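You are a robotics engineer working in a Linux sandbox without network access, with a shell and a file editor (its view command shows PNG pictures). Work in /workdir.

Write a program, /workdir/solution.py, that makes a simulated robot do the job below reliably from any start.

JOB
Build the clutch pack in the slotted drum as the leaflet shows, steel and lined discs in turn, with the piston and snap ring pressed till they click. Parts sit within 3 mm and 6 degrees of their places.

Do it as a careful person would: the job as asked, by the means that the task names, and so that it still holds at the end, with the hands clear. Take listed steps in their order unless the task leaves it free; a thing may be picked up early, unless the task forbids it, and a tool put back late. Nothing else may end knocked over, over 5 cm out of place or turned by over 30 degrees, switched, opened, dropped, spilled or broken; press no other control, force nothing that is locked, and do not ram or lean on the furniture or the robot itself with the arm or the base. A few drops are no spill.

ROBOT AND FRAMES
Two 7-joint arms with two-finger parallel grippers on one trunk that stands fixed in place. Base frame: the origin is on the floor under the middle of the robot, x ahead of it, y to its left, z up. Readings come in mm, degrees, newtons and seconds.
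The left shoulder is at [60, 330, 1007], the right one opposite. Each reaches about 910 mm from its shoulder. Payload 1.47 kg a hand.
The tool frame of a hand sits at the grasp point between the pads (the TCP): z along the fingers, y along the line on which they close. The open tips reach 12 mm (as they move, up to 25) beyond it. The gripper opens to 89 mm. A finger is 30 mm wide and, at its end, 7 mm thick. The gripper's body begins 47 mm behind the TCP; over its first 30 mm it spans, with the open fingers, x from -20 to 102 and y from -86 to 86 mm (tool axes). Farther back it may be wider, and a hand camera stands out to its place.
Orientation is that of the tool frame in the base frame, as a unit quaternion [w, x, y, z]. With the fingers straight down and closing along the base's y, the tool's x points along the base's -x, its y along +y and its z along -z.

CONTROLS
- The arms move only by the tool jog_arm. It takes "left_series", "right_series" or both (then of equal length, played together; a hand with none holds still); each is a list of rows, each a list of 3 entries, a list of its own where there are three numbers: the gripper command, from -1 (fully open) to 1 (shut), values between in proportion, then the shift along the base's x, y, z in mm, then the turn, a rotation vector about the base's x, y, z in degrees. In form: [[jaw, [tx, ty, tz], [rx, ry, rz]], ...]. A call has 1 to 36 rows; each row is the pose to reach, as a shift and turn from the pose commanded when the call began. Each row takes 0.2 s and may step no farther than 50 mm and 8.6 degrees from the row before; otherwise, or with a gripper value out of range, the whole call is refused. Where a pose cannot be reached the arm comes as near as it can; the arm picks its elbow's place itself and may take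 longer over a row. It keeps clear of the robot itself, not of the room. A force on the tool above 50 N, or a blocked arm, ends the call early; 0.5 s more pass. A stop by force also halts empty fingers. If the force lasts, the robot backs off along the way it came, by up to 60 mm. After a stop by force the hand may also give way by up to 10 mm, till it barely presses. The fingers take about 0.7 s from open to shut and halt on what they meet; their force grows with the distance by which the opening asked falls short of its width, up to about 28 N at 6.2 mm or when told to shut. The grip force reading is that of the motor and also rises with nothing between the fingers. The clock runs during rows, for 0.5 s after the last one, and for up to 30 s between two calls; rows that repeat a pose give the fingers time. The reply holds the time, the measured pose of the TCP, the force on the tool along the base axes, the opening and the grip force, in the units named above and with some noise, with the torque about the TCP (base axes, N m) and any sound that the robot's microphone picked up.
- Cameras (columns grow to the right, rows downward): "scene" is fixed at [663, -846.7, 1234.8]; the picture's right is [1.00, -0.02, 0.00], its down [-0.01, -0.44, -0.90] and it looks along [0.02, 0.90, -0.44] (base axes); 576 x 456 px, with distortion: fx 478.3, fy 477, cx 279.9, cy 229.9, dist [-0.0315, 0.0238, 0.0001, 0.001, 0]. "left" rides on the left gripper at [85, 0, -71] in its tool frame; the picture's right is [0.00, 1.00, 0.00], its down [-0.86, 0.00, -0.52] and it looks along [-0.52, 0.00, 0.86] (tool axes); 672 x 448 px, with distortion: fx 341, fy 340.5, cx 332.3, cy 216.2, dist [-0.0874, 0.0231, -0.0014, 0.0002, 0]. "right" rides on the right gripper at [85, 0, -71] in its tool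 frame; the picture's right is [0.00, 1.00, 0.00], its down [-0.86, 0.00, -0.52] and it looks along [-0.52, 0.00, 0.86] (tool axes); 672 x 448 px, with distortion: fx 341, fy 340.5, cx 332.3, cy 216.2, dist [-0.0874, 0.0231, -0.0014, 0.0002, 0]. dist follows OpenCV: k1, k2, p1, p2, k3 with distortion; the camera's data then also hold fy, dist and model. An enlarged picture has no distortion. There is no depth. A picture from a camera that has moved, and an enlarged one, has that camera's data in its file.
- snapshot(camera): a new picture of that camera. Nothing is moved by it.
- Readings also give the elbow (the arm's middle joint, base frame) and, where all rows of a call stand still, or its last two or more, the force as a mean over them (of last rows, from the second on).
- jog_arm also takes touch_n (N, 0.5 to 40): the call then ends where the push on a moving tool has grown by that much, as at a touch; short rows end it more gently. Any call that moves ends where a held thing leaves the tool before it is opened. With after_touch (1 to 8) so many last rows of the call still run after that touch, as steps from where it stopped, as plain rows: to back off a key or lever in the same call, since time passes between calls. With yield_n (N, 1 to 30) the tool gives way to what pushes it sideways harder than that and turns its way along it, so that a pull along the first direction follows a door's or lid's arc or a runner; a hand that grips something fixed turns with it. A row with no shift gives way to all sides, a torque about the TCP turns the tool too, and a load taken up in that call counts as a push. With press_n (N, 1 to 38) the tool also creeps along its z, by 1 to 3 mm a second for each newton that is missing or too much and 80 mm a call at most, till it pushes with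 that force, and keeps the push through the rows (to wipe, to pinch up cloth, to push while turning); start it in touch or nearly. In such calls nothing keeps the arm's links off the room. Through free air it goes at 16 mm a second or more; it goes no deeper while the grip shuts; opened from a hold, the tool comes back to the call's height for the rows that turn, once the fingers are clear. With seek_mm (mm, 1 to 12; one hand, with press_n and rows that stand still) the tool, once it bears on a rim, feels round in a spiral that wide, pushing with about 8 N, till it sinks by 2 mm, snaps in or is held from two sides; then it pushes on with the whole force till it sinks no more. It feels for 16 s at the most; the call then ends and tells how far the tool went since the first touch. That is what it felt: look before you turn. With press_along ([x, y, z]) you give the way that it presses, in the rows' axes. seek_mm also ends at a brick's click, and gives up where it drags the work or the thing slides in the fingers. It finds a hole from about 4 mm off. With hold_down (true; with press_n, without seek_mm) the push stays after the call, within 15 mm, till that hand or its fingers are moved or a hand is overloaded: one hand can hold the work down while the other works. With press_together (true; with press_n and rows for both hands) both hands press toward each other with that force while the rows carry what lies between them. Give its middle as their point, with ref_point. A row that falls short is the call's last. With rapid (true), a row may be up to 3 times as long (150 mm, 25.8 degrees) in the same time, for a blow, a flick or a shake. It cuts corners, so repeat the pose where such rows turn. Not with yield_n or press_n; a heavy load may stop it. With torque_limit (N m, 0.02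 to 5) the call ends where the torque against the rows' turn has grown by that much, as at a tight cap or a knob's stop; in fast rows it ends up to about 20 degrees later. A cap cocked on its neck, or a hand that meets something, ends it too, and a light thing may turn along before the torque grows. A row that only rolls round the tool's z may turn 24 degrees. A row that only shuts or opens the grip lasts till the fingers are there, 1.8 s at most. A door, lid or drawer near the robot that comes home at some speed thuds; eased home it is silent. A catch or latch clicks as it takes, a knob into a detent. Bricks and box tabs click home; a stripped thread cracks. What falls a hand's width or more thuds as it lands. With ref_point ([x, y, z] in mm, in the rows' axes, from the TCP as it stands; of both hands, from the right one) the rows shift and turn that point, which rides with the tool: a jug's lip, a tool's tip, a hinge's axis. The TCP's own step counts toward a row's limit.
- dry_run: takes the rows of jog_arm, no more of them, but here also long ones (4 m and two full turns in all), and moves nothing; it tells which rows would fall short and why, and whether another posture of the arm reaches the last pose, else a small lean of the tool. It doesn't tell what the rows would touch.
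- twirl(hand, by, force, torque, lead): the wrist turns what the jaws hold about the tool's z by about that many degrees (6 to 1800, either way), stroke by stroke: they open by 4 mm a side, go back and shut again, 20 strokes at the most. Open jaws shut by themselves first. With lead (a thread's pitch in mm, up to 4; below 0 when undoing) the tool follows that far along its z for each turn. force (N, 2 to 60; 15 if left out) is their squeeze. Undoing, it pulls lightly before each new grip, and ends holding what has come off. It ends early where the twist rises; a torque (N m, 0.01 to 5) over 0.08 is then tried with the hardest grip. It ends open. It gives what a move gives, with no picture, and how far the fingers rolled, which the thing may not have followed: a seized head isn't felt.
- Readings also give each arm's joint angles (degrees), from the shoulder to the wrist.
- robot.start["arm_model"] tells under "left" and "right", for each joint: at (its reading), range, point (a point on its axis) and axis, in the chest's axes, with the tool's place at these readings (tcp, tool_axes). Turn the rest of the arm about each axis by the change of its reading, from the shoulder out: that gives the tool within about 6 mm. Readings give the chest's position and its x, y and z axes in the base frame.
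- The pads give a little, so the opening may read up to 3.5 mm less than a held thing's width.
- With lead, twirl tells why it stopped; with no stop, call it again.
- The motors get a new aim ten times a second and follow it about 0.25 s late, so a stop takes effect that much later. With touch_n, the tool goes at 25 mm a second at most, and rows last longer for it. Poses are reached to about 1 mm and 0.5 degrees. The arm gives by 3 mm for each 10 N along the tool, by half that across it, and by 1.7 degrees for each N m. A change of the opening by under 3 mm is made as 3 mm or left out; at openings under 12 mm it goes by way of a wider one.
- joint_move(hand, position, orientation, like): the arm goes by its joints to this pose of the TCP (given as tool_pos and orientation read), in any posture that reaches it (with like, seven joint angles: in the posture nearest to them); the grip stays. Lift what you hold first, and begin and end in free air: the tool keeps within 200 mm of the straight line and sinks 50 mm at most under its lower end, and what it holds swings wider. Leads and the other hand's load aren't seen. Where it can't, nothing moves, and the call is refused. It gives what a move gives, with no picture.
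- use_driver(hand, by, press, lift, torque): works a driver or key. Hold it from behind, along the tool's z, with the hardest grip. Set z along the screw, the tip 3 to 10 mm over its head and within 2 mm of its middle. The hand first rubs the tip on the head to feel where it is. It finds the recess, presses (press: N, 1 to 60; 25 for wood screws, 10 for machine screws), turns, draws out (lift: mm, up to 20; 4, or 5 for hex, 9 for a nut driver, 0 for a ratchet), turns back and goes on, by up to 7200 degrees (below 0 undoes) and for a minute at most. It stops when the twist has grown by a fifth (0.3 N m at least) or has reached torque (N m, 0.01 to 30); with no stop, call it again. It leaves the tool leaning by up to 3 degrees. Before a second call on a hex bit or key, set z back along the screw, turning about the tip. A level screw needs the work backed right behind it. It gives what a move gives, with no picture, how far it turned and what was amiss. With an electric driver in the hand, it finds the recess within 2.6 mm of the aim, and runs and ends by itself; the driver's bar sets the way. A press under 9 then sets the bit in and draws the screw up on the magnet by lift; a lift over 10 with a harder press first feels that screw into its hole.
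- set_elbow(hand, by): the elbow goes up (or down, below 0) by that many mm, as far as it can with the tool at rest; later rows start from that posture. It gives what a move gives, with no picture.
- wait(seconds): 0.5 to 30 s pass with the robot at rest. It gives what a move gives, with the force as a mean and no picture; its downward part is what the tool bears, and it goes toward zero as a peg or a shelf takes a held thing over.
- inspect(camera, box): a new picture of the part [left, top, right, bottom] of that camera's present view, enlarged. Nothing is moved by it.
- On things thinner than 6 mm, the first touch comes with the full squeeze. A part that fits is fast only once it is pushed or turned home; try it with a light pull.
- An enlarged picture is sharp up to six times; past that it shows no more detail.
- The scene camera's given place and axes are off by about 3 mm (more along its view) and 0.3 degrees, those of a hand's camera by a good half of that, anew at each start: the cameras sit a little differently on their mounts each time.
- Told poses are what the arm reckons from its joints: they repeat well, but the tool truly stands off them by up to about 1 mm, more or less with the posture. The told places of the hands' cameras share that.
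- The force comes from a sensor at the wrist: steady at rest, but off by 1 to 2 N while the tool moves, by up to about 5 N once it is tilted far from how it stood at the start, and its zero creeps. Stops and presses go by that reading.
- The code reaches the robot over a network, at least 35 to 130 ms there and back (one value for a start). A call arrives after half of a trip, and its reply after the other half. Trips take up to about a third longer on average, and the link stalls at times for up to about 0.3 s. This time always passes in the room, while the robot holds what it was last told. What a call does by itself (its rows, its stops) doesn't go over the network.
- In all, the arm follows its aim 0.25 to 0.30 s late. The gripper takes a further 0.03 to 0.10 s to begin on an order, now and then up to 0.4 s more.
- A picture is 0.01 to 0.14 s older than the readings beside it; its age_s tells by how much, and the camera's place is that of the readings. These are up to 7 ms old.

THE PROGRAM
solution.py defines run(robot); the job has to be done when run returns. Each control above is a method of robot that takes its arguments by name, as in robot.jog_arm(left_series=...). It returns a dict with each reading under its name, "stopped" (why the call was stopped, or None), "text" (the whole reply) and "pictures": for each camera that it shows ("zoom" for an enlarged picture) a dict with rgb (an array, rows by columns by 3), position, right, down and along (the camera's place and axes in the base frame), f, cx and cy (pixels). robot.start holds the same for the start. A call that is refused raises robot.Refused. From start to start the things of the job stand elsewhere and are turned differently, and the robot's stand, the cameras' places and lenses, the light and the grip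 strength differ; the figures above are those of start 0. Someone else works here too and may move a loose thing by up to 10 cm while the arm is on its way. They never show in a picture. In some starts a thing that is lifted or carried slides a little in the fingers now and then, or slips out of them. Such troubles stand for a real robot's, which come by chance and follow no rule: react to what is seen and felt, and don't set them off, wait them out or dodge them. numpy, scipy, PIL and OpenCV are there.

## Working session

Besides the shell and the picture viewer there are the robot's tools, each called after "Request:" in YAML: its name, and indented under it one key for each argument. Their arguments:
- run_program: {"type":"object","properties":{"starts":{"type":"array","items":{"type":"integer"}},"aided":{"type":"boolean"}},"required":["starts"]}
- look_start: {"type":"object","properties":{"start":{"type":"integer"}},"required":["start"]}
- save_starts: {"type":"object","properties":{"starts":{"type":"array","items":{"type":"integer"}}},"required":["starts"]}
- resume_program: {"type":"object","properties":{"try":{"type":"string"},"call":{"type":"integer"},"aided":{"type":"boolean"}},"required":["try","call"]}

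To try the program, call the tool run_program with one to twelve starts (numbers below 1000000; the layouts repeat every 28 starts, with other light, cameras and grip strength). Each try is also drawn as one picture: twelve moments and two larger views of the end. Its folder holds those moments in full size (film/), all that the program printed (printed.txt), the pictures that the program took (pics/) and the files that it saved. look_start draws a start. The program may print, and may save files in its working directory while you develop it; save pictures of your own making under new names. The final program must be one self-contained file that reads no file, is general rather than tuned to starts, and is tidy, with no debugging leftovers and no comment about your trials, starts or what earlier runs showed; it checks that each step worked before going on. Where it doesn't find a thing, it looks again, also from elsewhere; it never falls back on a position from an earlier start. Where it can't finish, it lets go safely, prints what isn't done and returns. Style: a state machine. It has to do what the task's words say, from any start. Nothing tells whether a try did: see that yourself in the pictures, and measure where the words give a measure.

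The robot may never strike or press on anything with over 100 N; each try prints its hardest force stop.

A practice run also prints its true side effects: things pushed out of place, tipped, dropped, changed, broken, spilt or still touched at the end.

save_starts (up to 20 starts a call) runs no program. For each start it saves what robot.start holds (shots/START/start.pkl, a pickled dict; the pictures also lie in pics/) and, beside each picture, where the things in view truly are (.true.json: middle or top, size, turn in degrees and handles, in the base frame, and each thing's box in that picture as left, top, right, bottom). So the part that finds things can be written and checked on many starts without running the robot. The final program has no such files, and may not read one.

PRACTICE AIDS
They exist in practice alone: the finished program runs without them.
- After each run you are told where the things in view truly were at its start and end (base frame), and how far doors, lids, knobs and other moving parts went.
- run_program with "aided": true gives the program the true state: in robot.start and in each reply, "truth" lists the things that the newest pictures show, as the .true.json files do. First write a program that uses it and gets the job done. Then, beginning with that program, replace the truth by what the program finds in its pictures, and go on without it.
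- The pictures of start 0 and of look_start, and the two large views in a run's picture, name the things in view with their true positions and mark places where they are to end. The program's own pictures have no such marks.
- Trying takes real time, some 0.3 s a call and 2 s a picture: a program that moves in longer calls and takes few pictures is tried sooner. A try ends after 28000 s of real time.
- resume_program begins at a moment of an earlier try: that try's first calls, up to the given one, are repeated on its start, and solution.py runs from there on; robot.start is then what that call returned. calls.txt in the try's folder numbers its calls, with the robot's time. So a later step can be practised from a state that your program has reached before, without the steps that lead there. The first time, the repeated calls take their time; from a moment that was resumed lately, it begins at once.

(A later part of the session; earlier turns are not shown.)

```bash
cd /workdir && wc -l src/*.py && cat src/10_geometry.py src/20_parts.py
```

```text
  115 src/10_geometry.py
  226 src/20_parts.py
  217 src/30_vision.py
   92 src/35_finding.py
   97 src/40_station.py
  175 src/50_planning.py
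  132 src/60_hand.py
  384 src/70_job.py
 1438 total
"""Builds the clutch pack in the slotted drum, in the leaflet's order.

Lengths are in mm, angles in degrees, forces in N. Parts are found by fitting their outlines
to the hand cameras' pictures. Discs and the snap ring are carried on fingers spread inside
their bore, the other parts are pinched. The hands lean outwards to reach the drum.
"""
from collections import Counter
from dataclasses import dataclass, field, replace
from functools import cache
from itertools import combinations, product

import cv2
import numpy as np
from scipy.spatial.transform import Rotation

# ---------------------------------------------------------------------------------------------
# Geometry
# ---------------------------------------------------------------------------------------------
UP = np.array([0.0, 0.0, 1.0])


def sin(angle):
    return np.sin(np.radians(angle))


def cos(angle):
    return np.cos(np.radians(angle))


def wrap(angle, period=360.0):
    return (angle + period / 2) % period - period / 2


def unit(v):
    return v / np.maximum(np.linalg.norm(v, axis=-1, keepdims=True), 1e-9)


def heading(v):
    return np.degrees(np.arctan2(v[..., 1], v[..., 0]))


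def turn(vector):
    return Rotation.from_rotvec(vector, degrees=True).as_matrix()


def turn_between(first, second):
    return Rotation.from_matrix(second @ first.T).as_rotvec(degrees=True)


def spin(angle):
    c, s = cos(angle), sin(angle)
    return np.array([[c, s, 0 * c], [-s, c, 0 * c], [0 * c, 0 * c, 0 * c + 1]]).T


def tool_axes(direction, lean):
    """Fingers down, their tips leaning towards direction, with the camera on that side."""
    c, s = cos(lean), sin(lean)
    return spin(direction) @ np.array([[c, 0.0, s], [0.0, -1.0, 0.0], [s, 0.0, -c]])


class Pose:
    """A place c with axes R."""

    def __init__(self, c, R=None):
        self.c = np.array(c, float)
        self.R = np.eye(3) if R is None else R

    def __matmul__(self, other):
        return Pose(self.world(other.c), self.R @ other.R)

    def world(self, points):
        return self.c + np.asarray(points) @ self.R.T

    def local(self, points):
        return (np.asarray(points) - self.c) @ self.R

    def inverse(self):
        return Pose(-self.c @ self.R, self.R.T)

    def shifted(self, by):
        return Pose(self.c + by, self.R)

    def raised(self, height):
        return self.shifted(UP * height)

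    def spun(self, angle):
        return Pose(self.c, self.R @ spin(angle))

    def level(self):
        return Pose(self.c, spin(self.yaw))

    @property
    def tilt(self):
        return float(np.degrees(np.arccos(np.clip(self.R[2, 2], -1, 1))))

    @property
    def yaw(self):
        R = self.R
        return float(np.degrees(np.arctan2(R[1, 0] - R[0, 1], R[0, 0] + R[1, 1])))


def apart(a, b):
    """Level distance of two points."""
    return float(np.linalg.norm((np.asarray(a) - b)[:2]))


def angle_between(a, b):
    return float(np.degrees(np.arccos(np.clip(unit(a) @ unit(b), -1, 1))))


def ring(radius, count, z=0.0):
    angles = np.arange(count) * 360 / count
    return np.column_stack([radius * cos(angles), radius * sin(angles), np.full(count, z)])


# ---------------------------------------------------------------------------------------------
# The parts. Each has its origin in the middle of its top face and x along a lug, tooth or gap.
# An outline has a row for each edge point: place (3), tangent (3), height of the wall under the
# edge, and whether the point tells the part's yaw. The material lies left of the tangent.
# ---------------------------------------------------------------------------------------------
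def arc(radius, z=0.0, wall=0.0, start=0.0, end=360.0, bore=False, telling=False):
    count = max(2, int(abs(end - start) / 360 * np.clip(3.5 * radius, 36, 120)))
    a = start + (np.arange(count) + 0.5) * (end - start) / count
    way, one = (-1.0 if bore else 1.0), np.ones(count)
    return np.column_stack([radius * cos(a), radius * sin(a), z * one, -way * sin(a),
                            way * cos(a), 0 * one, wall * one, telling * one])


def chain(corners, wall=0.0, step=1.6):
    rows = []
    for a, b in zip(np.array(corners, float), np.array(corners[1:], float)):
        count = max(1, int(np.linalg.norm(b - a) / step))
        for share in (np.arange(count) + 0.75) / (count + 0.5):
            rows.append([*(a + share * (b - a)), *unit(b - a), wall, 1.0])
    return np.array(rows)


def around(count, *pieces):
    rows, copies = np.vstack(pieces), []
    for k in range(count):
        R = spin(360 * k / count)
        copies.append(np.column_stack([rows[:, :3] @ R.T, rows[:, 3:6] @ R.T, rows[:, 6:]]))
    return np.vstack(copies)


def lugged_outline(thickness):
    lug = [(43.7, -7.6, 0), (48.9, -7.6, 0), (48.9, 7.6, 0), (43.7, 7.6, 0)]
    return np.vstack([arc(31.5, 0, thickness, bore=True),
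                      around(6, arc(44.3, 0, thickness, 11, 49), chain(lug, thickness))])


def lined_outline():
    tooth = [(30.0, 3.7, -0.4), (26.7, 2.35, -0.4), (26.7, -2.35, -0.4), (30.0, -3.7, -0.4)]
    groove = [chain([(33.5, y, 0), (42.5, y, 0)], step=3) for y in (-0.75, 0.75)]
    return np.vstack([arc(43.4, 0, 2.4), arc(32.2, bore=True),
                      around(12, chain(tooth, step=2), *groove)])


def snap_outline():
    ends = [chain([(r * cos(a), r * sin(a), 0) for r in radii], step=0.8)
            for a, radii in ((12, (37.9, 44.4)), (-12, (44.4, 37.9)))]
    return np.vstack([arc(44.4, 0, 1.5, 14, 346), arc(38, 0, 1.5, 14, 346, bore=True), *ends])


def race_outline():
    roller = [chain([(12.0, y, 0), (15.2, y, 0)]) for y in (-0.8, 0.8)]
    return np.vstack([arc(17.0, 0, 3.5), arc(15.5), arc(10.8), arc(9.3, 0, 3.5, bore=True),
                      around(12, *roller)])


def hub_outline():
    flanks = [(25.4, -4.3, -15.5), (29.3, -2.9, -15.5), (29.3, -0.7, -13), (29.3, 0.7, -13),
              (29.3, 2.9, -15.5), (25.4, 4.3, -15.5)]
    ridge = [chain([(26.2, y, -13), (29, y, -13)], step=1.2) for y in (-0.75, 0.75)]
    return np.vstack([arc(9.2, bore=True), arc(11.2), arc(18.0), arc(19.0, -1.0),
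                      around(12, chain(flanks, step=1.2), *ridge, arc(25.5, -13, 0, 10, 20))])


def drum_outline():
    rims = [arc(r, z, 0, 13, 47) for r, z in ((50.1, 0), (46.8, 0), (45, -2.2))]
    ends = [chain([(45.5, y, z), (49, y, z)], step=1)
            for y, z in ((-10.5, 0), (10.5, 0), (-8.4, -2.2), (8.4, -2.2))]
    sides = [chain([(x, y, -4), (x, y, -32)], step=4) for x in (44.2, 49.3) for y in (-8.4, 8.4)]
    floors = [arc(r, -34, 0, -8, 8, telling=True) for r in (45.1, 50.1)]
    return np.vstack([arc(3.9, -2), arc(7.2, -2), arc(9, -4),
                      around(6, *rims, *ends, *sides, *floors)])


# Least and greatest lightness, redness and yellowness
GREY = (-0.9, -0.13, -0.2), (9, 0.13, 0.2)
BLACK = (-9, -0.16, -9), (-0.9, 0.16, 0.1)
RED = (-9, 0.18, 0.03), (-0.4, 9, 9)
BRASS = (-1.3, -0.05, 0.22), (9, 0.42, 9)
AMBER = (-1.2, -0.02, 0.11), (9, 0.42, 9)
IRON = (-9, -0.15, -0.2), (9, 0.15, 0.22)


@dataclass(eq=False)
class Kind:
    name: str
    outline: np.ndarray
    solids: list            # rings of material: inner radius, outer radius, bottom, top
    circles: tuple          # radii to look for from afar
    face: tuple             # radii between which the top face has its colour
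    colour: tuple
    period: float = 0.0     # symmetry about its axis; 0 when round
    phase: float = 0.0      # yaw that it takes in the drum
    rest: float = 14.0      # usual height of its top face over the bench
    bore: float = 0.0       # radius in which the fingers spread
    boss: tuple = ()        # or what they pinch: radius, bottom, top
    radius: float = field(init=False)
    height: float = field(init=False)

    def __post_init__(self):
        self.radius = max(solid[1] for solid in self.solids)
        self.height = -min(solid[2] for solid in self.solids)


PISTON = Kind("piston", np.vstack([arc(44.3, 0, 16.5), arc(37.9, bore=True), arc(15.9, -3),
                                   arc(12.0, -3, bore=True)]),
              [(37.9, 44.3, -18, 0), (12, 44.3, -18, -12), (11, 16.9, -18, -3)],
              (44.3, 37.9, 14.0), (39, 43), GREY, rest=30, boss=(16.9, -12, -3))
SPRING = Kind("spring pack", np.vstack([arc(29.6, 0, 8.4), arc(17.6, 0, 8.4, bore=True)]),
              [(17.6, 29.6, -9, 0)], (29.6, 17.6), (20, 27), BLACK, period=360, phase=90, rest=21,
              boss=(29.6, -9, 0))
RACE = Kind("thrust race", race_outline(), [(9.3, 17, -4, 0)], (16.3, 10.2), (12, 15), AMBER,
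            period=30, phase=15, rest=16, boss=(17, -4, 0))
STEEL = Kind("steel disc", lugged_outline(2.4), [(31.5, 47, -2.4, 0)], (44.3, 31.5), (34, 42),
             GREY, period=60, bore=31.5)
LINED = Kind("lined disc", lined_outline(), [(26.5, 43.4, -2.4, 0)], (43.4, 32.2), (34, 42),
             RED, period=30, bore=26.7)
BACKING = Kind("backing disc", lugged_outline(4), [(31.5, 47, -4, 0)], (44.3, 31.5), (34, 42),
               BLACK, period=60, rest=16, bore=31.5)
HUB = Kind("hub", hub_outline(), [(9.3, 19, -13, 0), (9.3, 29.5, -33, -13)], (10.2, 18.5),
           (9.9, 10.7), BRASS, period=30, phase=15, rest=42, boss=(19, -13, 0))
SNAP = Kind("snap ring", snap_outline(), [(37.9, 44.4, -2, 0)], (44.4, 37.9), (40, 42.5), BRASS,
            period=360, bore=37.9)
DRUM = Kind("drum", drum_outline(), [(45, 50, -72, 0), (0, 9, -72, -2), (0, 50, -72, -49)],
            (50, 46.5, 7.2, 3.9), (48, 49.5), IRON, period=60, rest=77)
LOOSE_KINDS = (PISTON, SPRING, RACE, STEEL, LINED, BACKING, HUB, SNAP)
LEAFLET_ORDER = (PISTON, SPRING, RACE) + (STEEL, LINED) * 4 + (BACKING, HUB, SNAP)


@dataclass(eq=False)
class Thing:
    kind: Kind
    pose: Pose
    score: float = 0.0

    def core(self):
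        """Points along the middle of its material."""
        return self.pose.world(np.vstack([ring((r0 + r1) / 2, 36, (z0 + z1) / 2)
                                          for r0, r1, z0, z1 in self.kind.solids]))

    def lowest(self):
        return self.pose.world(ring(self.kind.radius, 24, -self.kind.height))[:, 2].min()

    def distance(self, points):
        """Signed distance of points from its material."""
        p = self.pose.local(points)
        r, z = np.hypot(p[..., 0], p[..., 1]), p[..., 2]
        nearest = np.inf
        for r0, r1, z0, z1 in self.kind.solids:
            across = np.maximum(r0 - r, r - r1) if r0 else r - r1
            along = np.maximum(z0 - z, z - z1)
            outside = np.hypot(np.maximum(across, 0), np.maximum(along, 0))
            nearest = np.minimum(nearest, outside + np.minimum(np.maximum(across, along), 0))
        return nearest

    def hides(self, points, eye, margin=0.0):
        """Which points it hides from an eye."""
        p, e = self.pose.local(points), self.pose.local(eye)
        slope = (e - p)[:, :2] / np.maximum(e[2] - p[:, 2:], 1e-3)
        hidden = np.zeros(len(p), bool)
        for r0, r1, z0, z1 in self.kind.solids:
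            low, high = np.maximum(z0 - p[:, 2], 1.0), z1 - p[:, 2]
            radii = [np.linalg.norm(p[:, :2] + slope * (low + k * (high - low))[:, None], axis=1)
                     for k in (0, 0.25, 0.5, 0.75, 1)]
            hidden |= ((high > 1.0) & (np.max(radii, 0) > r0 - margin)
                       & (np.min(radii, 0) < r1 + margin))
        return hidden


# ---------------------------------------------------------------------------------------------
# The hand, in tool axes
# ---------------------------------------------------------------------------------------------
FULL_OPEN = 89.0
PAD_HALF, PAD_THICK = 15.0, 7.3
CAMERA_PLACE = np.array([85.0, 0.0, -71.0])
CLEAR_SIGHT = np.array([-0.35, 0.0, 0.937])     # a line of sight that passes the fingers
SHOULDERS = {"left": np.array([60.0, 330.0, 1007.0]), "right": np.array([60.0, -330.0, 1007.0])}
WRIST_TO_TCP, WRIST_OFFSET, FULL_STRETCH = 247.0, 76.0, 645.0


def tip_reach(opening):
    """How far the finger tips lie beyond the TCP; the fingers swing on 55 mm links."""
    return np.sqrt(55.0 ** 2 - (opening / 2 - 9.0) ** 2) - 30.04


def finger_blocks(opening):
    """Corners of the convex pieces of both fingers: pad, backing, knuckle and outer link."""
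    def block(half, profile):
        return np.array([(x, opening / 2 + y, tip_reach(opening) - back)
                         for x in (-half, half) for y, back in profile])

    blocks = [block(PAD_HALF, [(0, 0), (PAD_THICK, 0), (PAD_THICK, 38), (0, 38)]),
              block(7.5, [(7, 9), (13.5, 9), (13.5, 38), (7, 38)]),
              block(15, [(3, 37), (14, 37), (17, 43), (14, 72), (0, 72)]),
              block(7.5, [(14, 38), (48, 62), (50, 72), (14, 52)])]
    return blocks + [b * [1, -1, 1] for b in blocks]


@cache
def hand_points(opening, flex=0):
    """Points along the edges of the fingers and of the gripper's body.

    Fingers that spread against something fold in: their roots stand wider by flex than their tips.
    """
    body = np.array([(x, y, -47.0) for x in (-20, 102) for y in (-45, 45)])
    edges = [(a, b) for a, b in combinations(body, 2)]
    for block in finger_blocks(opening):
        near, far = np.split(block, 2)
        edges += [*zip(near, far), *zip(near, np.roll(near, 1, 0)), *zip(far, np.roll(far, 1, 0))]
    steps = [2.5 if max(a[2], b[2]) > -5 else 6.0 for a, b in edges]
    points = np.vstack([np.linspace(a, b, 2 + int(np.linalg.norm(b - a) / step))
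                        for (a, b), step in zip(edges, steps)])
    share = np.minimum((tip_reach(opening) - points[:, 2]) / 38, 1)
    points[:, 1] += np.sign(points[:, 1]) * share * flex / 2
    return points


def finger_outline(opening):
    """The edges of both fingers that stand out against the room in the hand's camera."""
    tip, y = tip_reach(opening), opening / 2 + 0.4
    one = np.vstack([chain([(11, y, tip - 0.7), (-11, y, tip - 0.7)], step=1),
                     chain([(-14.4, y, tip - 5), (-14.4, y, tip - 28)], step=1),
                     chain([(14.45, y + 6.5, tip - 0.55), (14.45, y + 3, tip - 0.55)], step=0.3),
                     chain([(15, y + 7.4, tip - 4), (15, y + 7.4, tip - 16)], step=1)])
    return np.vstack([one, one * [1, -1, 1, 1, -1, 1, 1, 1]])
```

```bash
cd /workdir && cat src/30_vision.py src/35_finding.py
```

```text
# ---------------------------------------------------------------------------------------------
# Vision
# ---------------------------------------------------------------------------------------------
class View:
    """An enlarged (undistorted) picture with its camera, and the fingers that stand in it."""

    def __init__(self, picture, tool=None, opening=FULL_OPEN, offset=np.zeros(3)):
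        self.rgb = np.asarray(picture["rgb"])
        self.f, self.middle = picture["f"], np.array([picture["cx"], picture["cy"]])
        self.axes = np.array([picture[key] for key in ("right", "down", "along")], float)
        self.eye = np.array(picture["position"], float) + (0 if tool is None else tool.R @ offset)
        self.tone = cv2.GaussianBlur(np.log(self.rgb.astype(np.float32) + 14), (0, 0), 0.8)
        self.white = np.percentile(self.tone[::4, ::4, 1], 92)
        self.tool = tool
        self.free = np.zeros(self.rgb.shape[:2], np.uint8)
        self.free[3:-3, 3:-3] = 1
        for block in finger_blocks(opening) if tool is not None else ():
            grown = block + 1.2 * np.sign(block - block.mean(0))
            hull = cv2.convexHull(np.round(self.pixels(tool.world(grown))).astype(np.int32))
            cv2.fillConvexPoly(self.free, hull, 0)

    def pixels(self, points):
        p = (points - self.eye) @ self.axes.T
        return self.middle + self.f * p[..., :2] / np.maximum(p[..., 2:], 1.0)

    def scale(self, point):
        """Pixels to the millimetre at a point."""
        return self.f / max((point - self.eye) @ self.axes[2], 1.0)

    def onto_level(self, pixels, z):
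        rays = np.column_stack([(pixels - self.middle) / self.f, np.ones(len(pixels))]) @ self.axes
        return self.eye + rays * (z - self.eye[2]) / np.minimum(rays[:, 2:], -0.05)

    def sample(self, pixels, picture=None):
        pixels = pixels.astype(np.float32)
        picture = self.tone if picture is None else picture
        return cv2.remap(picture, pixels[..., 0], pixels[..., 1], cv2.INTER_LINEAR)

    def shows(self, points):
        return self.sample(self.pixels(points)[None], self.free)[0] > 0

    def edges_across(self, points, tangents, reach):
        """Edges met on lines across an outline, within reach (mm) of its points.

        Gives the edges' offsets (mm) and strengths (0 to 1), and for each point the direction in
        space whose motion changes the offset.
        """
        scale = self.scale(points.mean(0))
        pixels = self.pixels(points)
        along = unit(self.pixels(points + 0.1 * tangents) - pixels)
        across = np.column_stack([along[:, 1], -along[:, 0]])
        steps = np.arange(-np.ceil(reach * scale) - 2, np.ceil(reach * scale) + 3)
        line = pixels[:, None] + across[:, None] * steps[:, None]
        side = along[:, None] * np.clip(0.45 * scale, 0.8, 2.0)
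        tone = (self.sample(line - side) + self.sample(line) + self.sample(line + side)) / 3
        slope = np.linalg.norm(tone[:, 2:] - tone[:, :-2], axis=2)
        before, here, after = slope[:, :-2], slope[:, 1:-1], slope[:, 2:]
        peak = (here >= before) & (here > after)
        fine = 0.5 * (after - before) / np.maximum(2 * here - before - after, 1e-6)
        offsets = (steps[2:-2] + np.clip(fine, -0.5, 0.5)) / scale
        strengths = peak * here ** 2 / (here ** 2 + 0.11 ** 2)
        p = (points - self.eye) @ self.axes.T
        sway = np.column_stack([across, -(across * p[:, :2]).sum(1) / p[:, 2]])
        return offsets, strengths, (sway * self.f / p[:, 2:] / scale) @ self.axes


def visible_edges(kind, pose, view, screens=()):
    """Points and tangents of the outline that a view should show, and which of them tell yaw."""
    rows = kind.outline
    eye = pose.local(view.eye)
    outward = np.column_stack([rows[:, 4], -rows[:, 3], np.zeros(len(rows))])
    facing = (outward * unit(eye - rows[:, :3])).sum(1)
    feet = rows[rows[:, 6] * facing * view.scale(pose.c) > 2.0].copy()
    feet[:, 2] -= feet[:, 6]
    rows = np.vstack([rows, feet])
    points, tangents = pose.world(rows[:, :3]), rows[:, 3:6] @ pose.R.T
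    seen = view.shows(points) & ~Thing(kind, pose).hides(points, view.eye, -0.8)
    seen &= np.abs((tangents * unit(view.eye - points)).sum(1)) < 0.97
    for screen in screens:
        seen &= ~screen.hides(points, view.eye, 0.8)
    return points[seen], tangents[seen], rows[seen, 7] > 0


def settle(offsets, strengths, jacobian, widths, stiffness):
    """The step that lays an outline on the edges near it, narrowing what counts as near."""
    step = np.zeros(jacobian.shape[1])
    for width in widths:
        pull = strengths * np.exp(-0.5 * ((offsets - (jacobian @ step)[:, None]) / width) ** 2)
        total = pull.sum(1)
        aim = (pull * offsets).sum(1) / (total + 1e-9)
        weighted = jacobian * (total / (total + 0.25))[:, None]
        step = np.linalg.solve(weighted.T @ jacobian + np.diag(stiffness), weighted.T @ aim)
    return step


def agreement(kind, pose, views, screens=(), telling_only=False):
    """Share of the outline that lies on edges, and how many of its points are in view."""
    hits = [np.zeros(0)]
    for view in views:
        points, tangents, telling = visible_edges(kind, pose, view, screens)
        if telling_only:
            points, tangents = points[telling], tangents[telling]
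        if len(points):
            width = max(0.3, 0.8 / view.scale(pose.c))
            offsets, strengths, _ = view.edges_across(points, tangents, 2 * width)
            hits.append((strengths * np.exp(-0.5 * (offsets / width) ** 2)).max(1))
    hits = np.concatenate(hits)
    return float(hits.sum() / (len(hits) + 10)), len(hits)


def fit(kind, pose, views, widths, screens=(), free="xyztw", round_only=False):
    """Moves a pose till its outline lies on the pictures' edges.

    free names what may change: x, y, z, t(ilt) and w (yaw). With round_only the edges that tell
    the yaw are left out.
    """
    stiffness = np.array([0.05 if key in free else 1e9 for key in "xyzttw"])
    if round_only or not kind.outline[:, 7].any():
        stiffness[5] = 1e9
    for width in widths:
        reach = 2.5 * width + 0.3
        found = []
        for view in views:
            points, tangents, telling = visible_edges(kind, pose, view, screens)
            if round_only:
                points, tangents = points[~telling], tangents[~telling]
            if len(points) > 10:
                offsets, strengths, sway = view.edges_across(points, tangents, reach)
                best = np.argsort(-strengths * np.exp(-0.1 * (offsets / width) ** 2), 1)[:, :4]
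                turning = np.cross(points - pose.c, sway) @ pose.R / kind.radius
                found.append((np.take_along_axis(offsets, best, 1)[:, :3],
                              np.take_along_axis(strengths, best, 1)[:, :3],
                              np.hstack([sway, turning])))
        if not found:
            break
        offsets, strengths, jacobian = (np.vstack(column) for column in zip(*found))
        step = settle(offsets, strengths, jacobian, width * np.linspace(1, 0.7, 4),
                      stiffness + 0.3 * width ** 2)
        pose = Pose(pose.c + step[:3], pose.R @ turn(np.degrees(step[3:] / kind.radius)))
    return pose


def best_yaw(kind, pose, views, screens=()):
    """The pose turned about its own axis to where lugs, teeth or gap show."""
    if not kind.outline[:, 7].any():
        return pose
    if kind is SNAP:
        angles = np.arange(0, 360, 2.0)
        points = pose.world(ring(41.2, len(angles)))
        votes = np.zeros(len(angles))
        for view in views:
            seen = view.shows(points) & ~np.any([s.hides(points, view.eye, 1) for s in screens], 0)
            tone = view.sample(view.pixels(points)[None])[0]
            yellow = tone[:, :2].mean(1) - tone[:, 2]
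            if seen.sum() > 30:
                votes += seen * np.clip(np.median(yellow[seen]) - yellow - 0.2, -0.2, 0.3)
        gap = sum(np.roll(votes, k) for k in range(-5, 6))
        return pose.spun(angles[np.argmax(gap)])
    angles = np.arange(0, kind.period, 2.0) - kind.period / 2
    scores = [agreement(kind, pose.spun(a), views, screens, True)[0] for a in angles]
    return pose.spun(angles[np.argmax(scores)])


COARSE, FINE = (2.5, 1.6, 1.0, 0.6), (0.8, 0.5, 0.3, 0.2)


def refine(kind, pose, views, screens=(), free="xyztw"):
    """A close fit from a pose that is good to about a millimetre and a few degrees."""
    pose = fit(kind, pose, views, (1.2,) + FINE, screens, free)
    return Thing(kind, pose, agreement(kind, pose, views, screens)[0])


def locate(kind, pose, views, screens=(), tilts=(13.0,)):
    """A close fit from a rough place, whatever the tilt and yaw."""
    free = "xyzw" if kind is DRUM else "xyztw"
    ray = unit(np.mean([unit(view.eye - pose.c) for view in views], 0))
    starts = [pose.shifted(ray * depth) for depth in (0, -7, 7)]
    for tilt in tilts if "t" in free else ():
        starts += [Pose(pose.c, turn([tilt * cos(a), tilt * sin(a), 0]) @ pose.level().R)
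                   for a in range(0, 360, 60)]
    fits = [fit(kind, start, views, COARSE, screens, free, True) for start in starts]
    fits.sort(key=lambda p: -round_agreement(kind, p, views, screens))
    best = None
    for k, rough in enumerate(fits[:3]):
        if any(angle_between(rough.R[:, 2], other.R[:, 2]) < 2 for other in fits[:k]):
            continue
        thing = refine(kind, best_yaw(kind, rough, views, screens), views, screens, free)
        if best is None or thing.score > best.score:
            best = thing
    return best


def round_agreement(kind, pose, views, screens):
    share, count = agreement(kind, pose, views, screens)
    if not kind.period:
        return share
    telling, told = agreement(kind, pose, views, screens, True)
    return (share * (count + 10) - telling * (told + 10)) / (count - told + 10)


def camera_offset(view, opening):
    """Where the camera truly sits against its told place (tool axes), and how well that fits."""
    rows = finger_outline(opening)
    points, tangents = view.tool.world(rows[:, :3]), rows[:, 3:6] @ view.tool.R.T
    light = view.tone.mean(2, keepdims=True).repeat(3, 2)
    black = np.median(light[view.free == 0])
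    silhouette = np.clip(light, black + 0.35, black + 0.85)
    plain = cv2.GaussianBlur(view.rgb.astype(np.float32) / 70, (0, 0), 0.8)
    shift = np.zeros(3)
    for width in (3, 2, 1.2, 0.6, 0.4, 0.3, 0.2):
        view.tone = silhouette if width > 0.5 else plain
        edges = view.edges_across(points + shift, tangents, 2.5 * width + 0.3)
        shift += settle(*edges, width * np.linspace(1, 0.7, 4), np.full(3, 0.05))
    strengths = view.edges_across(points + shift, tangents, 0.5)[1]
    return -shift @ view.tool.R, float(strengths.max(1).mean())


GLARE = np.log(250 + 14)        # tone at which a colour is washed out


def coloured_like(kind, tones):
    """Which tones (0 for a picture's brightest parts) have the colour of the kind's top face."""
    red, green, blue = np.moveaxis(tones, -1, 0)
    colours = np.stack([green, red - green, green - blue], -1)
    return np.all((colours > kind.colour[0]) & (colours < kind.colour[1]), -1)


def colour_share(thing, views, screens=()):
    """Share of the top face, as far as it is in view, that has the right colour."""
    points = thing.pose.world(np.vstack([ring(r, 90) for r in np.linspace(*thing.kind.face, 3)]))
    right = [np.arange(10) < 5]
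    for view in views:
        seen = view.shows(points) & ~np.any([s.hides(points, view.eye, 1) for s in screens], 0)
        tones = view.sample(view.pixels(points)[None])[0][seen]
        right.append(coloured_like(thing.kind, tones[tones[:, 0] < GLARE] - view.white))
    return float(np.mean(np.concatenate(right)))


def circle_peaks(view, kind, bench):
    """Places where a view, laid flat at the kind's usual height, shows the kind's circles."""
    z = bench + kind.rest
    rows, columns = view.free.shape
    corners = view.onto_level(np.array([[0, 0], [columns, 0], [0, rows], [columns, rows]]), z)
    low = np.maximum(corners.min(0), view.eye - 400)[:2]
    high = np.minimum(corners.max(0), view.eye + 400)[:2]
    x, y = np.meshgrid(np.arange(low[0], high[0]), np.arange(low[1], high[1]))
    pixels = view.pixels(np.dstack([x, y, np.full(x.shape, z)]))
    tone = view.sample(pixels)
    seen = cv2.erode(view.sample(pixels, view.free), np.ones((5, 5), np.uint8))
    dx, dy = (cv2.Sobel(tone, cv2.CV_32F, *order) / 4 for order in ((1, 0), (0, 1)))
    weight = seen / ((dx * dx + dy * dy).sum(2) + 0.15 ** 2)
    ways = (dx * dx - dy * dy).sum(2) * weight, 2 * (dx * dy).sum(2) * weight

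    reach = int(max(kind.circles)) + 5
    u, v = np.meshgrid(*[np.arange(-reach, reach + 1.0)] * 2)
    radius, twice = np.hypot(u, v), 2 * np.arctan2(v, u)
    rings = sum(np.exp(-0.5 * ((radius - r) / (0.8 + 0.02 * r)) ** 2) / r for r in kind.circles)
    score = sum(cv2.filter2D(way, -1, rings * wave / rings.sum(), borderType=cv2.BORDER_CONSTANT)
                for way, wave in zip(ways, (np.cos(twice), np.sin(twice))))
    face = np.abs(radius - np.mean(kind.face)) < np.ptp(kind.face) / 2 + 0.5
    right = np.float32(seen * coloured_like(kind, tone - view.white))
    score *= np.sqrt(np.abs(cv2.filter2D(right, -1, face / face.sum())))
    peaks = (score == cv2.dilate(score, np.ones((15, 15), np.uint8))) & (score > 0.1)
    return [(s, np.array([a, b, z])) for s, a, b in zip(score[peaks], x[peaks], y[peaks])]


def showing(views, point):
    around_it = point + ring(25, 6)
    return [view for view in views if view.shows(around_it).any()]


def clash(a, b):
    """Whether two things claim the same room."""
    if apart(a.pose.c, b.pose.c) < 9 and abs(a.pose.c[2] - b.pose.c[2]) < 9:
        return True
    return any(np.mean(other.distance(one.core()) < -0.5) > 0.25 for one, other in ((a, b), (b, a)))


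def find_things(views, wanted, bench, known=()):
    """The things besides the known ones that the views show, as many of a kind as wanted."""
    guesses = []
    for kind, count in wanted.items():
        peaks = [peak for view in views for peak in circle_peaks(view, kind, bench)]
        places = []
        for _, place in sorted(peaks, key=lambda peak: -peak[0]):
            if all(apart(place, other) > 10 for other in places):
                places.append(place)
        guesses += [Thing(kind, Pose(place)) for place in places[:7 + 2 * count]]

    found = []

    def has_room(thing):
        return (sum(t.kind is thing.kind for t in found) < wanted[thing.kind]
                and not any(clash(thing, other) for other in [*known, *found]))

    for least_score in (0.6, 0.42):
        fits = []
        for guess in filter(has_room, guesses):
            near = showing(views, guess.pose.c)
            screens = [t for t in [*known, *found] if apart(t.pose.c, guess.pose.c) < 110]
            thing = locate(guess.kind, guess.pose, near, screens)
            if thing.score > least_score and (share := colour_share(thing, near, screens)) > 0.45:
                fits.append((thing.score + 0.2 * share + 0.1 * len(thing.kind.solids), thing))
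        for _, thing in sorted(fits, key=lambda pair: -pair[0]):
            if has_room(thing):
                found.append(thing)
    return found
```

```bash
cd /workdir && cat src/40_station.py src/50_planning.py
```

```text
# ---------------------------------------------------------------------------------------------
# The station: the drum with its kit trays. Its frame sits in the middle of the drum's rim, with
# x away from the robot.
# ---------------------------------------------------------------------------------------------
BENCH_HEIGHT = 750.0
BENCH_TOP, TRAY_TOP, RAIL_TOP = -77.0, -72.5, -65.0
SLOT_HALF, SLOT_FLOOR = 8.4, -34.0
TRAYS = [(-58, 280, 121.5, 188), (-58, -280, 121.5, 188), (-154.5, 0, 36, 76)]
RAIL_PAIRS = [(x, y, 16 if (x, y) == (10, -410) else 26, 42)     # middle, half gap, half length
              for x in (-125, 10) for y in (-410, -280, -150, 150, 280, 410)]
RAIL_PAIRS += [(-155, 38, 17, 28), (-155, -42, 9, 18)]
BLOCKS = np.array([(*tray, TRAY_TOP) for tray in TRAYS] + [(0, 0, 41, 73, RAIL_TOP)]
                  + [(x + side * gap, y, 2.5, half, RAIL_TOP)
                     for x, y, gap, half in RAIL_PAIRS for side in (-1, 1)])
KIT = Kind("trays", np.vstack([chain([(x + i * a, y + j * b, TRAY_TOP) for i, j in
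                                      ((-1, -1), (1, -1), (1, 1), (-1, 1), (-1, -1))], step=8)
                               for x, y, a, b in TRAYS]),
           [(0, 300, -200, -100)], (), (), GREY, period=180)
SEAT_TOPS = [-30.0, -33.0, -29.0] + [-27.6 + 2.4 * k for k in range(8)] + [-6.8, 4.0, -4.8]


class Station:
    def __init__(self, drum, views):
        frame = drum.spun(90)
        trays = fit(KIT, frame, views, (5, 3, 1.5, 0.8), free="xyw")
        self.frame = Pose(frame.c, trays.R) if apart(trays.c, frame.c) < 4 else frame
        self.drum = Thing(DRUM, drum)
        self.stack = []         # what is in the drum, in the drum's frame

    def clearance(self, points, things=()):
        """Least distance of points from the bench, the trays, the drum, the stack and things."""
        p = self.frame.local(points)
        low, high = p.min(0), p.max(0)
        nearest = low[2] - BENCH_TOP
        near = np.all(np.abs(BLOCKS[:, :2] - (low + high)[:2] / 2)
                      < BLOCKS[:, 2:4] + (high - low)[:2] / 2 + 10, 1)
        deep = p[p[:, 2] < RAIL_TOP + 10]
        if len(deep) and near.any():
            blocks = BLOCKS[near, None]
            gaps = np.dstack([np.abs(deep[:, :2] - blocks[..., :2]) - blocks[..., 2:4],
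                              deep[:, 2] - blocks[..., 4]])
            nearest = min(nearest, np.min(np.linalg.norm(np.maximum(gaps, 0), axis=2)
                                          + np.minimum(gaps.max(2), 0)))
        p = self.drum.pose.local(points)
        radius = np.hypot(p[:, 0], p[:, 1])
        near = (radius < DRUM.radius + 10) & (p[:, 2] < 10)
        if near.any():
            p, radius = p[near], radius[near]
            in_slot = np.min([SLOT_HALF - radius * sin(np.abs(wrap(heading(p), 60))),
                              p[:, 2] - SLOT_FLOOR, radius - 20], 0)
            nearest = min(nearest, np.maximum(self.drum.distance(points[near]), in_slot).min(),
                          *[thing.distance(p).min() for thing in self.stack[-6:]])
        middle = points.mean(0)
        for thing in things:
            if apart(thing.pose.c, middle) < 130:
                nearest = min(nearest, thing.distance(points).min())
        return float(nearest)

    def holds(self, pose):
        """Whether a pose lies within the drum's bore."""
        return apart(pose.c, self.frame.c) < 25

    def hover(self, kind):
        """Height of a part's top face at which it passes over the drum."""
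        return self.frame.c[2] + HOVER + max(kind.height, 10)

    def seat(self):
        """Where the next part goes."""
        step = len(self.stack)
        return self.drum.pose.raised(SEAT_TOPS[step]).spun(LEAFLET_ORDER[step].phase)

    def contents(self):
        return [Thing(thing.kind, self.drum.pose @ thing.pose) for thing in self.stack]

    def follow_drum(self, views, part):
        """The drum has some play in its nest, and each hand sees it a little elsewhere."""
        screens = [part, *self.contents()]
        pose = fit(DRUM, self.drum.pose, views, (1.2,) + FINE, screens, "xyw")
        if (agreement(DRUM, pose, views, screens)[0] > 0.35
                and apart(pose.c, self.drum.pose.c) < 2.5):
            self.drum.pose = pose
        return self.drum.pose

    def free_rails(self, kind, things):
        """Places on the trays' rails where a part could be set down."""
        places = [Pose(self.frame.world([x, y, RAIL_TOP + kind.height]), self.drum.pose.R)
                  for x, y, gap, _ in RAIL_PAIRS if 0.45 < gap / kind.radius < 0.7]
        return [place for place in places
                if all(apart(place.c, t.pose.c) > kind.radius + t.kind.radius + 10 for t in things)]


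def lies_on(upper, lower):
    rim = lower.pose.world(np.vstack([ring(r, 72, top) for r0, r1, _, top in lower.kind.solids
                                      for r in (r0 + 1, r1 - 1)]))
    return upper.hides(rim, upper.pose.c + 2000 * UP).sum() > 2


# ---------------------------------------------------------------------------------------------
# Planning: every choice has a cost, which is infinite where it can't be done
# ---------------------------------------------------------------------------------------------
HOVER = 14.0        # of a carried part or the finger tips over the drum's rim
ASTRIDE = 24        # opening at which the fingers pass the drum's post


@dataclass(frozen=True, eq=False)
class Grasp:
    side: str
    tool: Pose          # in the part's frame
    meeting: int        # opening at which the fingers meet the part
    coming: int         # openings to ask for
    holding: int
    leaving: int
    cost: float

    def shape(self):
        return hand_points(self.meeting, max(self.holding - self.meeting, 0))


def stretch(side, place, axes):
    """Distance from the shoulder to the wrist."""
    x, y, z = np.einsum("...i,...ij->j...", SHOULDERS[side] - place, axes)
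    return np.hypot(z + WRIST_TO_TCP, np.hypot(x, y) - WRIST_OFFSET)


def reach_costs(side, frame, turns, tool, top):
    """Costs of a tool pose, given in a frame, for turns of that frame; also lifted to a height."""
    spins = frame.R @ spin(turns)
    place, axes = frame.c + spins @ tool.c, spins @ tool.R
    lifted = place + UP * (top - frame.c[2])
    longest = np.maximum(stretch(side, place, axes), stretch(side, lifted, axes))
    direction = heading(axes[..., 0])
    twist = direction - heading(place - SHOULDERS[side])
    costs = (np.maximum(longest - FULL_STRETCH + 15, 0) / 15) ** 2 + (twist / 70) ** 2
    usable = (longest < FULL_STRETCH) & (np.abs(direction) < 89) & (axes[:, 2, 2] < -cos(50))
    return np.where(usable, costs, np.inf)


def room_cost(clearance):
    return 3 * np.exp(-clearance / 0.8) if clearance > 0.25 else np.inf


def with_low_corners_at(x, z, lean, opening):
    """The tool's pose, leaning towards x, with the low corners of its finger tips at x and z."""
    axes = tool_axes(0, lean)
    return Pose(np.array([x, 0, z]) - axes @ [-PAD_HALF, 0, tip_reach(opening)], axes)


def spread_grasps(kind, side, lean):
    """Fingers spread in the bore, with the turns about it at which both find something to hold."""
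    slope = max(np.tan(np.radians(lean)), 1e-6)
    for depth in np.arange(3.0, 9.5):
        near, far = -depth * slope, min(2 * PAD_HALF * cos(lean), depth / slope)
        half = (far - near) / 2
        cost = 0.8 * max(5.5 - depth, 0) ** 2 + 0.04 * lean
        if kind is LINED:
            turns = np.arange(15, 360, 30)      # two teeth bear on each finger's back
            across = min(25.2, np.sqrt(30.3 ** 2 - half ** 2))
            cost += 0.6 * max(12 - half, 0)
        else:
            turns = np.arange(0, 360, 10)
            across = np.sqrt(kind.bore ** 2 - half ** 2)
            if depth - 2 * PAD_HALF * sin(lean) < 2.5:      # the tips' sloping ends bear
                cost += 1.0 + 0.05 * (half - 8) ** 2 + 0.3 * max(depth - 7, 0)
        if kind is SNAP:
            corner = np.degrees(np.arctan2(half, across))
            turns = turns[np.abs(np.abs(wrap(turns + 90, 180)) - corner) > 16]
        meeting = round(2 * (across - PAD_THICK))
        tool = with_low_corners_at(-half - near, -depth, lean, meeting)
        yield Grasp(side, tool, meeting, meeting - 6, meeting + 8, meeting - 5, cost), turns


def pinch_grasps(kind, side, lean):
    radius, bottom, top = kind.boss
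    meeting = round(2 * radius)
    leaving = meeting + (2 if kind is SPRING else 5)
    for inset in (PAD_HALF * cos(lean), 10.0, 6.5):
        for depth in np.arange(3.0, -bottom + 4):
            length = min(depth - inset * np.tan(np.radians(lean)), -bottom) + top
            if length > 2:
                cost = 16 / length - 0.05 * inset + 0.06 * lean
                tool = with_low_corners_at(-inset, -depth, lean, meeting)
                yield (Grasp(side, tool, meeting, meeting + 8, 0, leaving, cost),
                       np.arange(0, 360, 10))


def release_turns(station, kind, seat):
    """The turns about a seat's axis that leave a part sitting equally well."""
    return np.arange(0, 360, kind.period if kind.period and station.holds(seat) else 10)


def plan_release(station, kind, grasp, held, seat, things, earlier=None):
    """Cost, and pose of the tool, of the best way to let a held part go on or just over a seat."""
    greatest_drop = 0 if kind in (PISTON, HUB) else 36 if kind is SPRING else 20
    turns = release_turns(station, kind, seat)
    costs = reach_costs(grasp.side, seat, turns, held.inverse(), station.hover(kind))
    if earlier is not None:
        costs += 5 * (np.abs(wrap(turns - (seat.inverse() @ earlier @ held).yaw)) > 5)
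    points = np.vstack([grasp.shape(), hand_points(grasp.leaving - 1)])
    least, best = np.inf, None
    for k in np.argsort(costs):
        tool, drop = seat.spun(turns[k]) @ held.inverse(), 0.0
        while drop <= greatest_drop and costs[k] + 0.15 * drop < least:
            room = station.clearance(tool.raised(drop).world(points), things)
            cost = costs[k] + 0.15 * drop + room_cost(room)
            if cost < least:
                least, best = cost, tool.raised(drop)
            drop += max(1.0 + drop // 8, np.floor(-room))
    return least, best


def plan_grasp(station, thing, seat, things, sides=tuple(SHOULDERS), spurned=()):
    """The best grasp with which a hand can take a part and put it on a seat, or None."""
    kind, options = thing.kind, []
    period, top = kind.period if kind.period and station.holds(seat) else 10, station.hover(kind)
    for side in sides:
        for lean in range(0, 42, 3):
            for grasp, turns in (spread_grasps if kind.bore else pinch_grasps)(kind, side, lean):
                taking = grasp.cost + reach_costs(side, thing.pose, turns, grasp.tool, top)
                putting = reach_costs(side, seat, np.arange(0, 360, 5), grasp.tool, top)
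                putting = putting.reshape(-1, int(period) // 5).min(0)[turns % int(period) // 5]
                options += [(a + b, a, angle, grasp) for a, b, angle in zip(taking, putting, turns)
                            if a + b < np.inf]
    least, best, releases = np.inf, None, {}
    for bound, cost, angle, grasp in sorted(options, key=lambda option: option[0]):
        key = grasp, angle % period
        if bound >= least:
            break
        if cost + releases.get(key, 0) >= least:
            continue
        tool = Pose(np.zeros(3), spin(angle)) @ grasp.tool
        at = thing.pose @ tool
        coming, meeting = at.world(hand_points(grasp.coming)), at.world(grasp.shape())
        cost += room_cost(min(station.clearance(np.vstack([coming, meeting]), things),
                              thing.distance(coming).min() + 0.8))
        cost += 4 * sum(np.linalg.norm(turn_between(old.R, at.R)) < 14 for old in spurned)
        if cost < least and key not in releases:
            releases[key] = plan_release(station, kind, grasp, tool.inverse(), seat, things)[0]
        if cost + releases.get(key, 0) < least:
            least = cost + releases[key]
            best = replace(grasp, tool=tool, cost=least)
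    return best


def plan_piston_press(station):
    """Hand and tool pose that set both finger tips on the piston's boss, astride the post."""
    seat, turns = station.seat(), np.arange(0, 360, 10)
    least, best = np.inf, {}
    for side, lean in product(SHOULDERS, range(15, 42, 3)):
        tool = with_low_corners_at(0, PISTON.boss[2], lean, ASTRIDE)
        costs = 0.05 * lean + reach_costs(side, seat, turns, tool, station.hover(PISTON))
        for angle, cost in zip(turns, costs):
            if cost < least:
                at = seat.spun(angle) @ tool
                cost += room_cost(station.clearance(at.world(hand_points(ASTRIDE))))
                if cost < least:
                    least, best = cost, {side: at}
    return best


def plan_ring_press(station):
    """Poses of both hands, leaning apart, with a corner of their shut fingers on the snap ring.

    The ring tips up unless it is pushed at both ends of a diameter; that one misses its gap.
    """
    poses = {}
    for side, sign in (("left", 1), ("right", -1)):
        axes = station.frame.R @ turn([-20 * sign, 0, 0]) @ tool_axes(0, 35)
        corner = min(hand_points(0) @ axes.T, key=lambda point: point[2])
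        poses[side] = Pose(station.seat().world(41.5 * sign * spin(152)[:, 0]) - corner, axes)
    return poses
```

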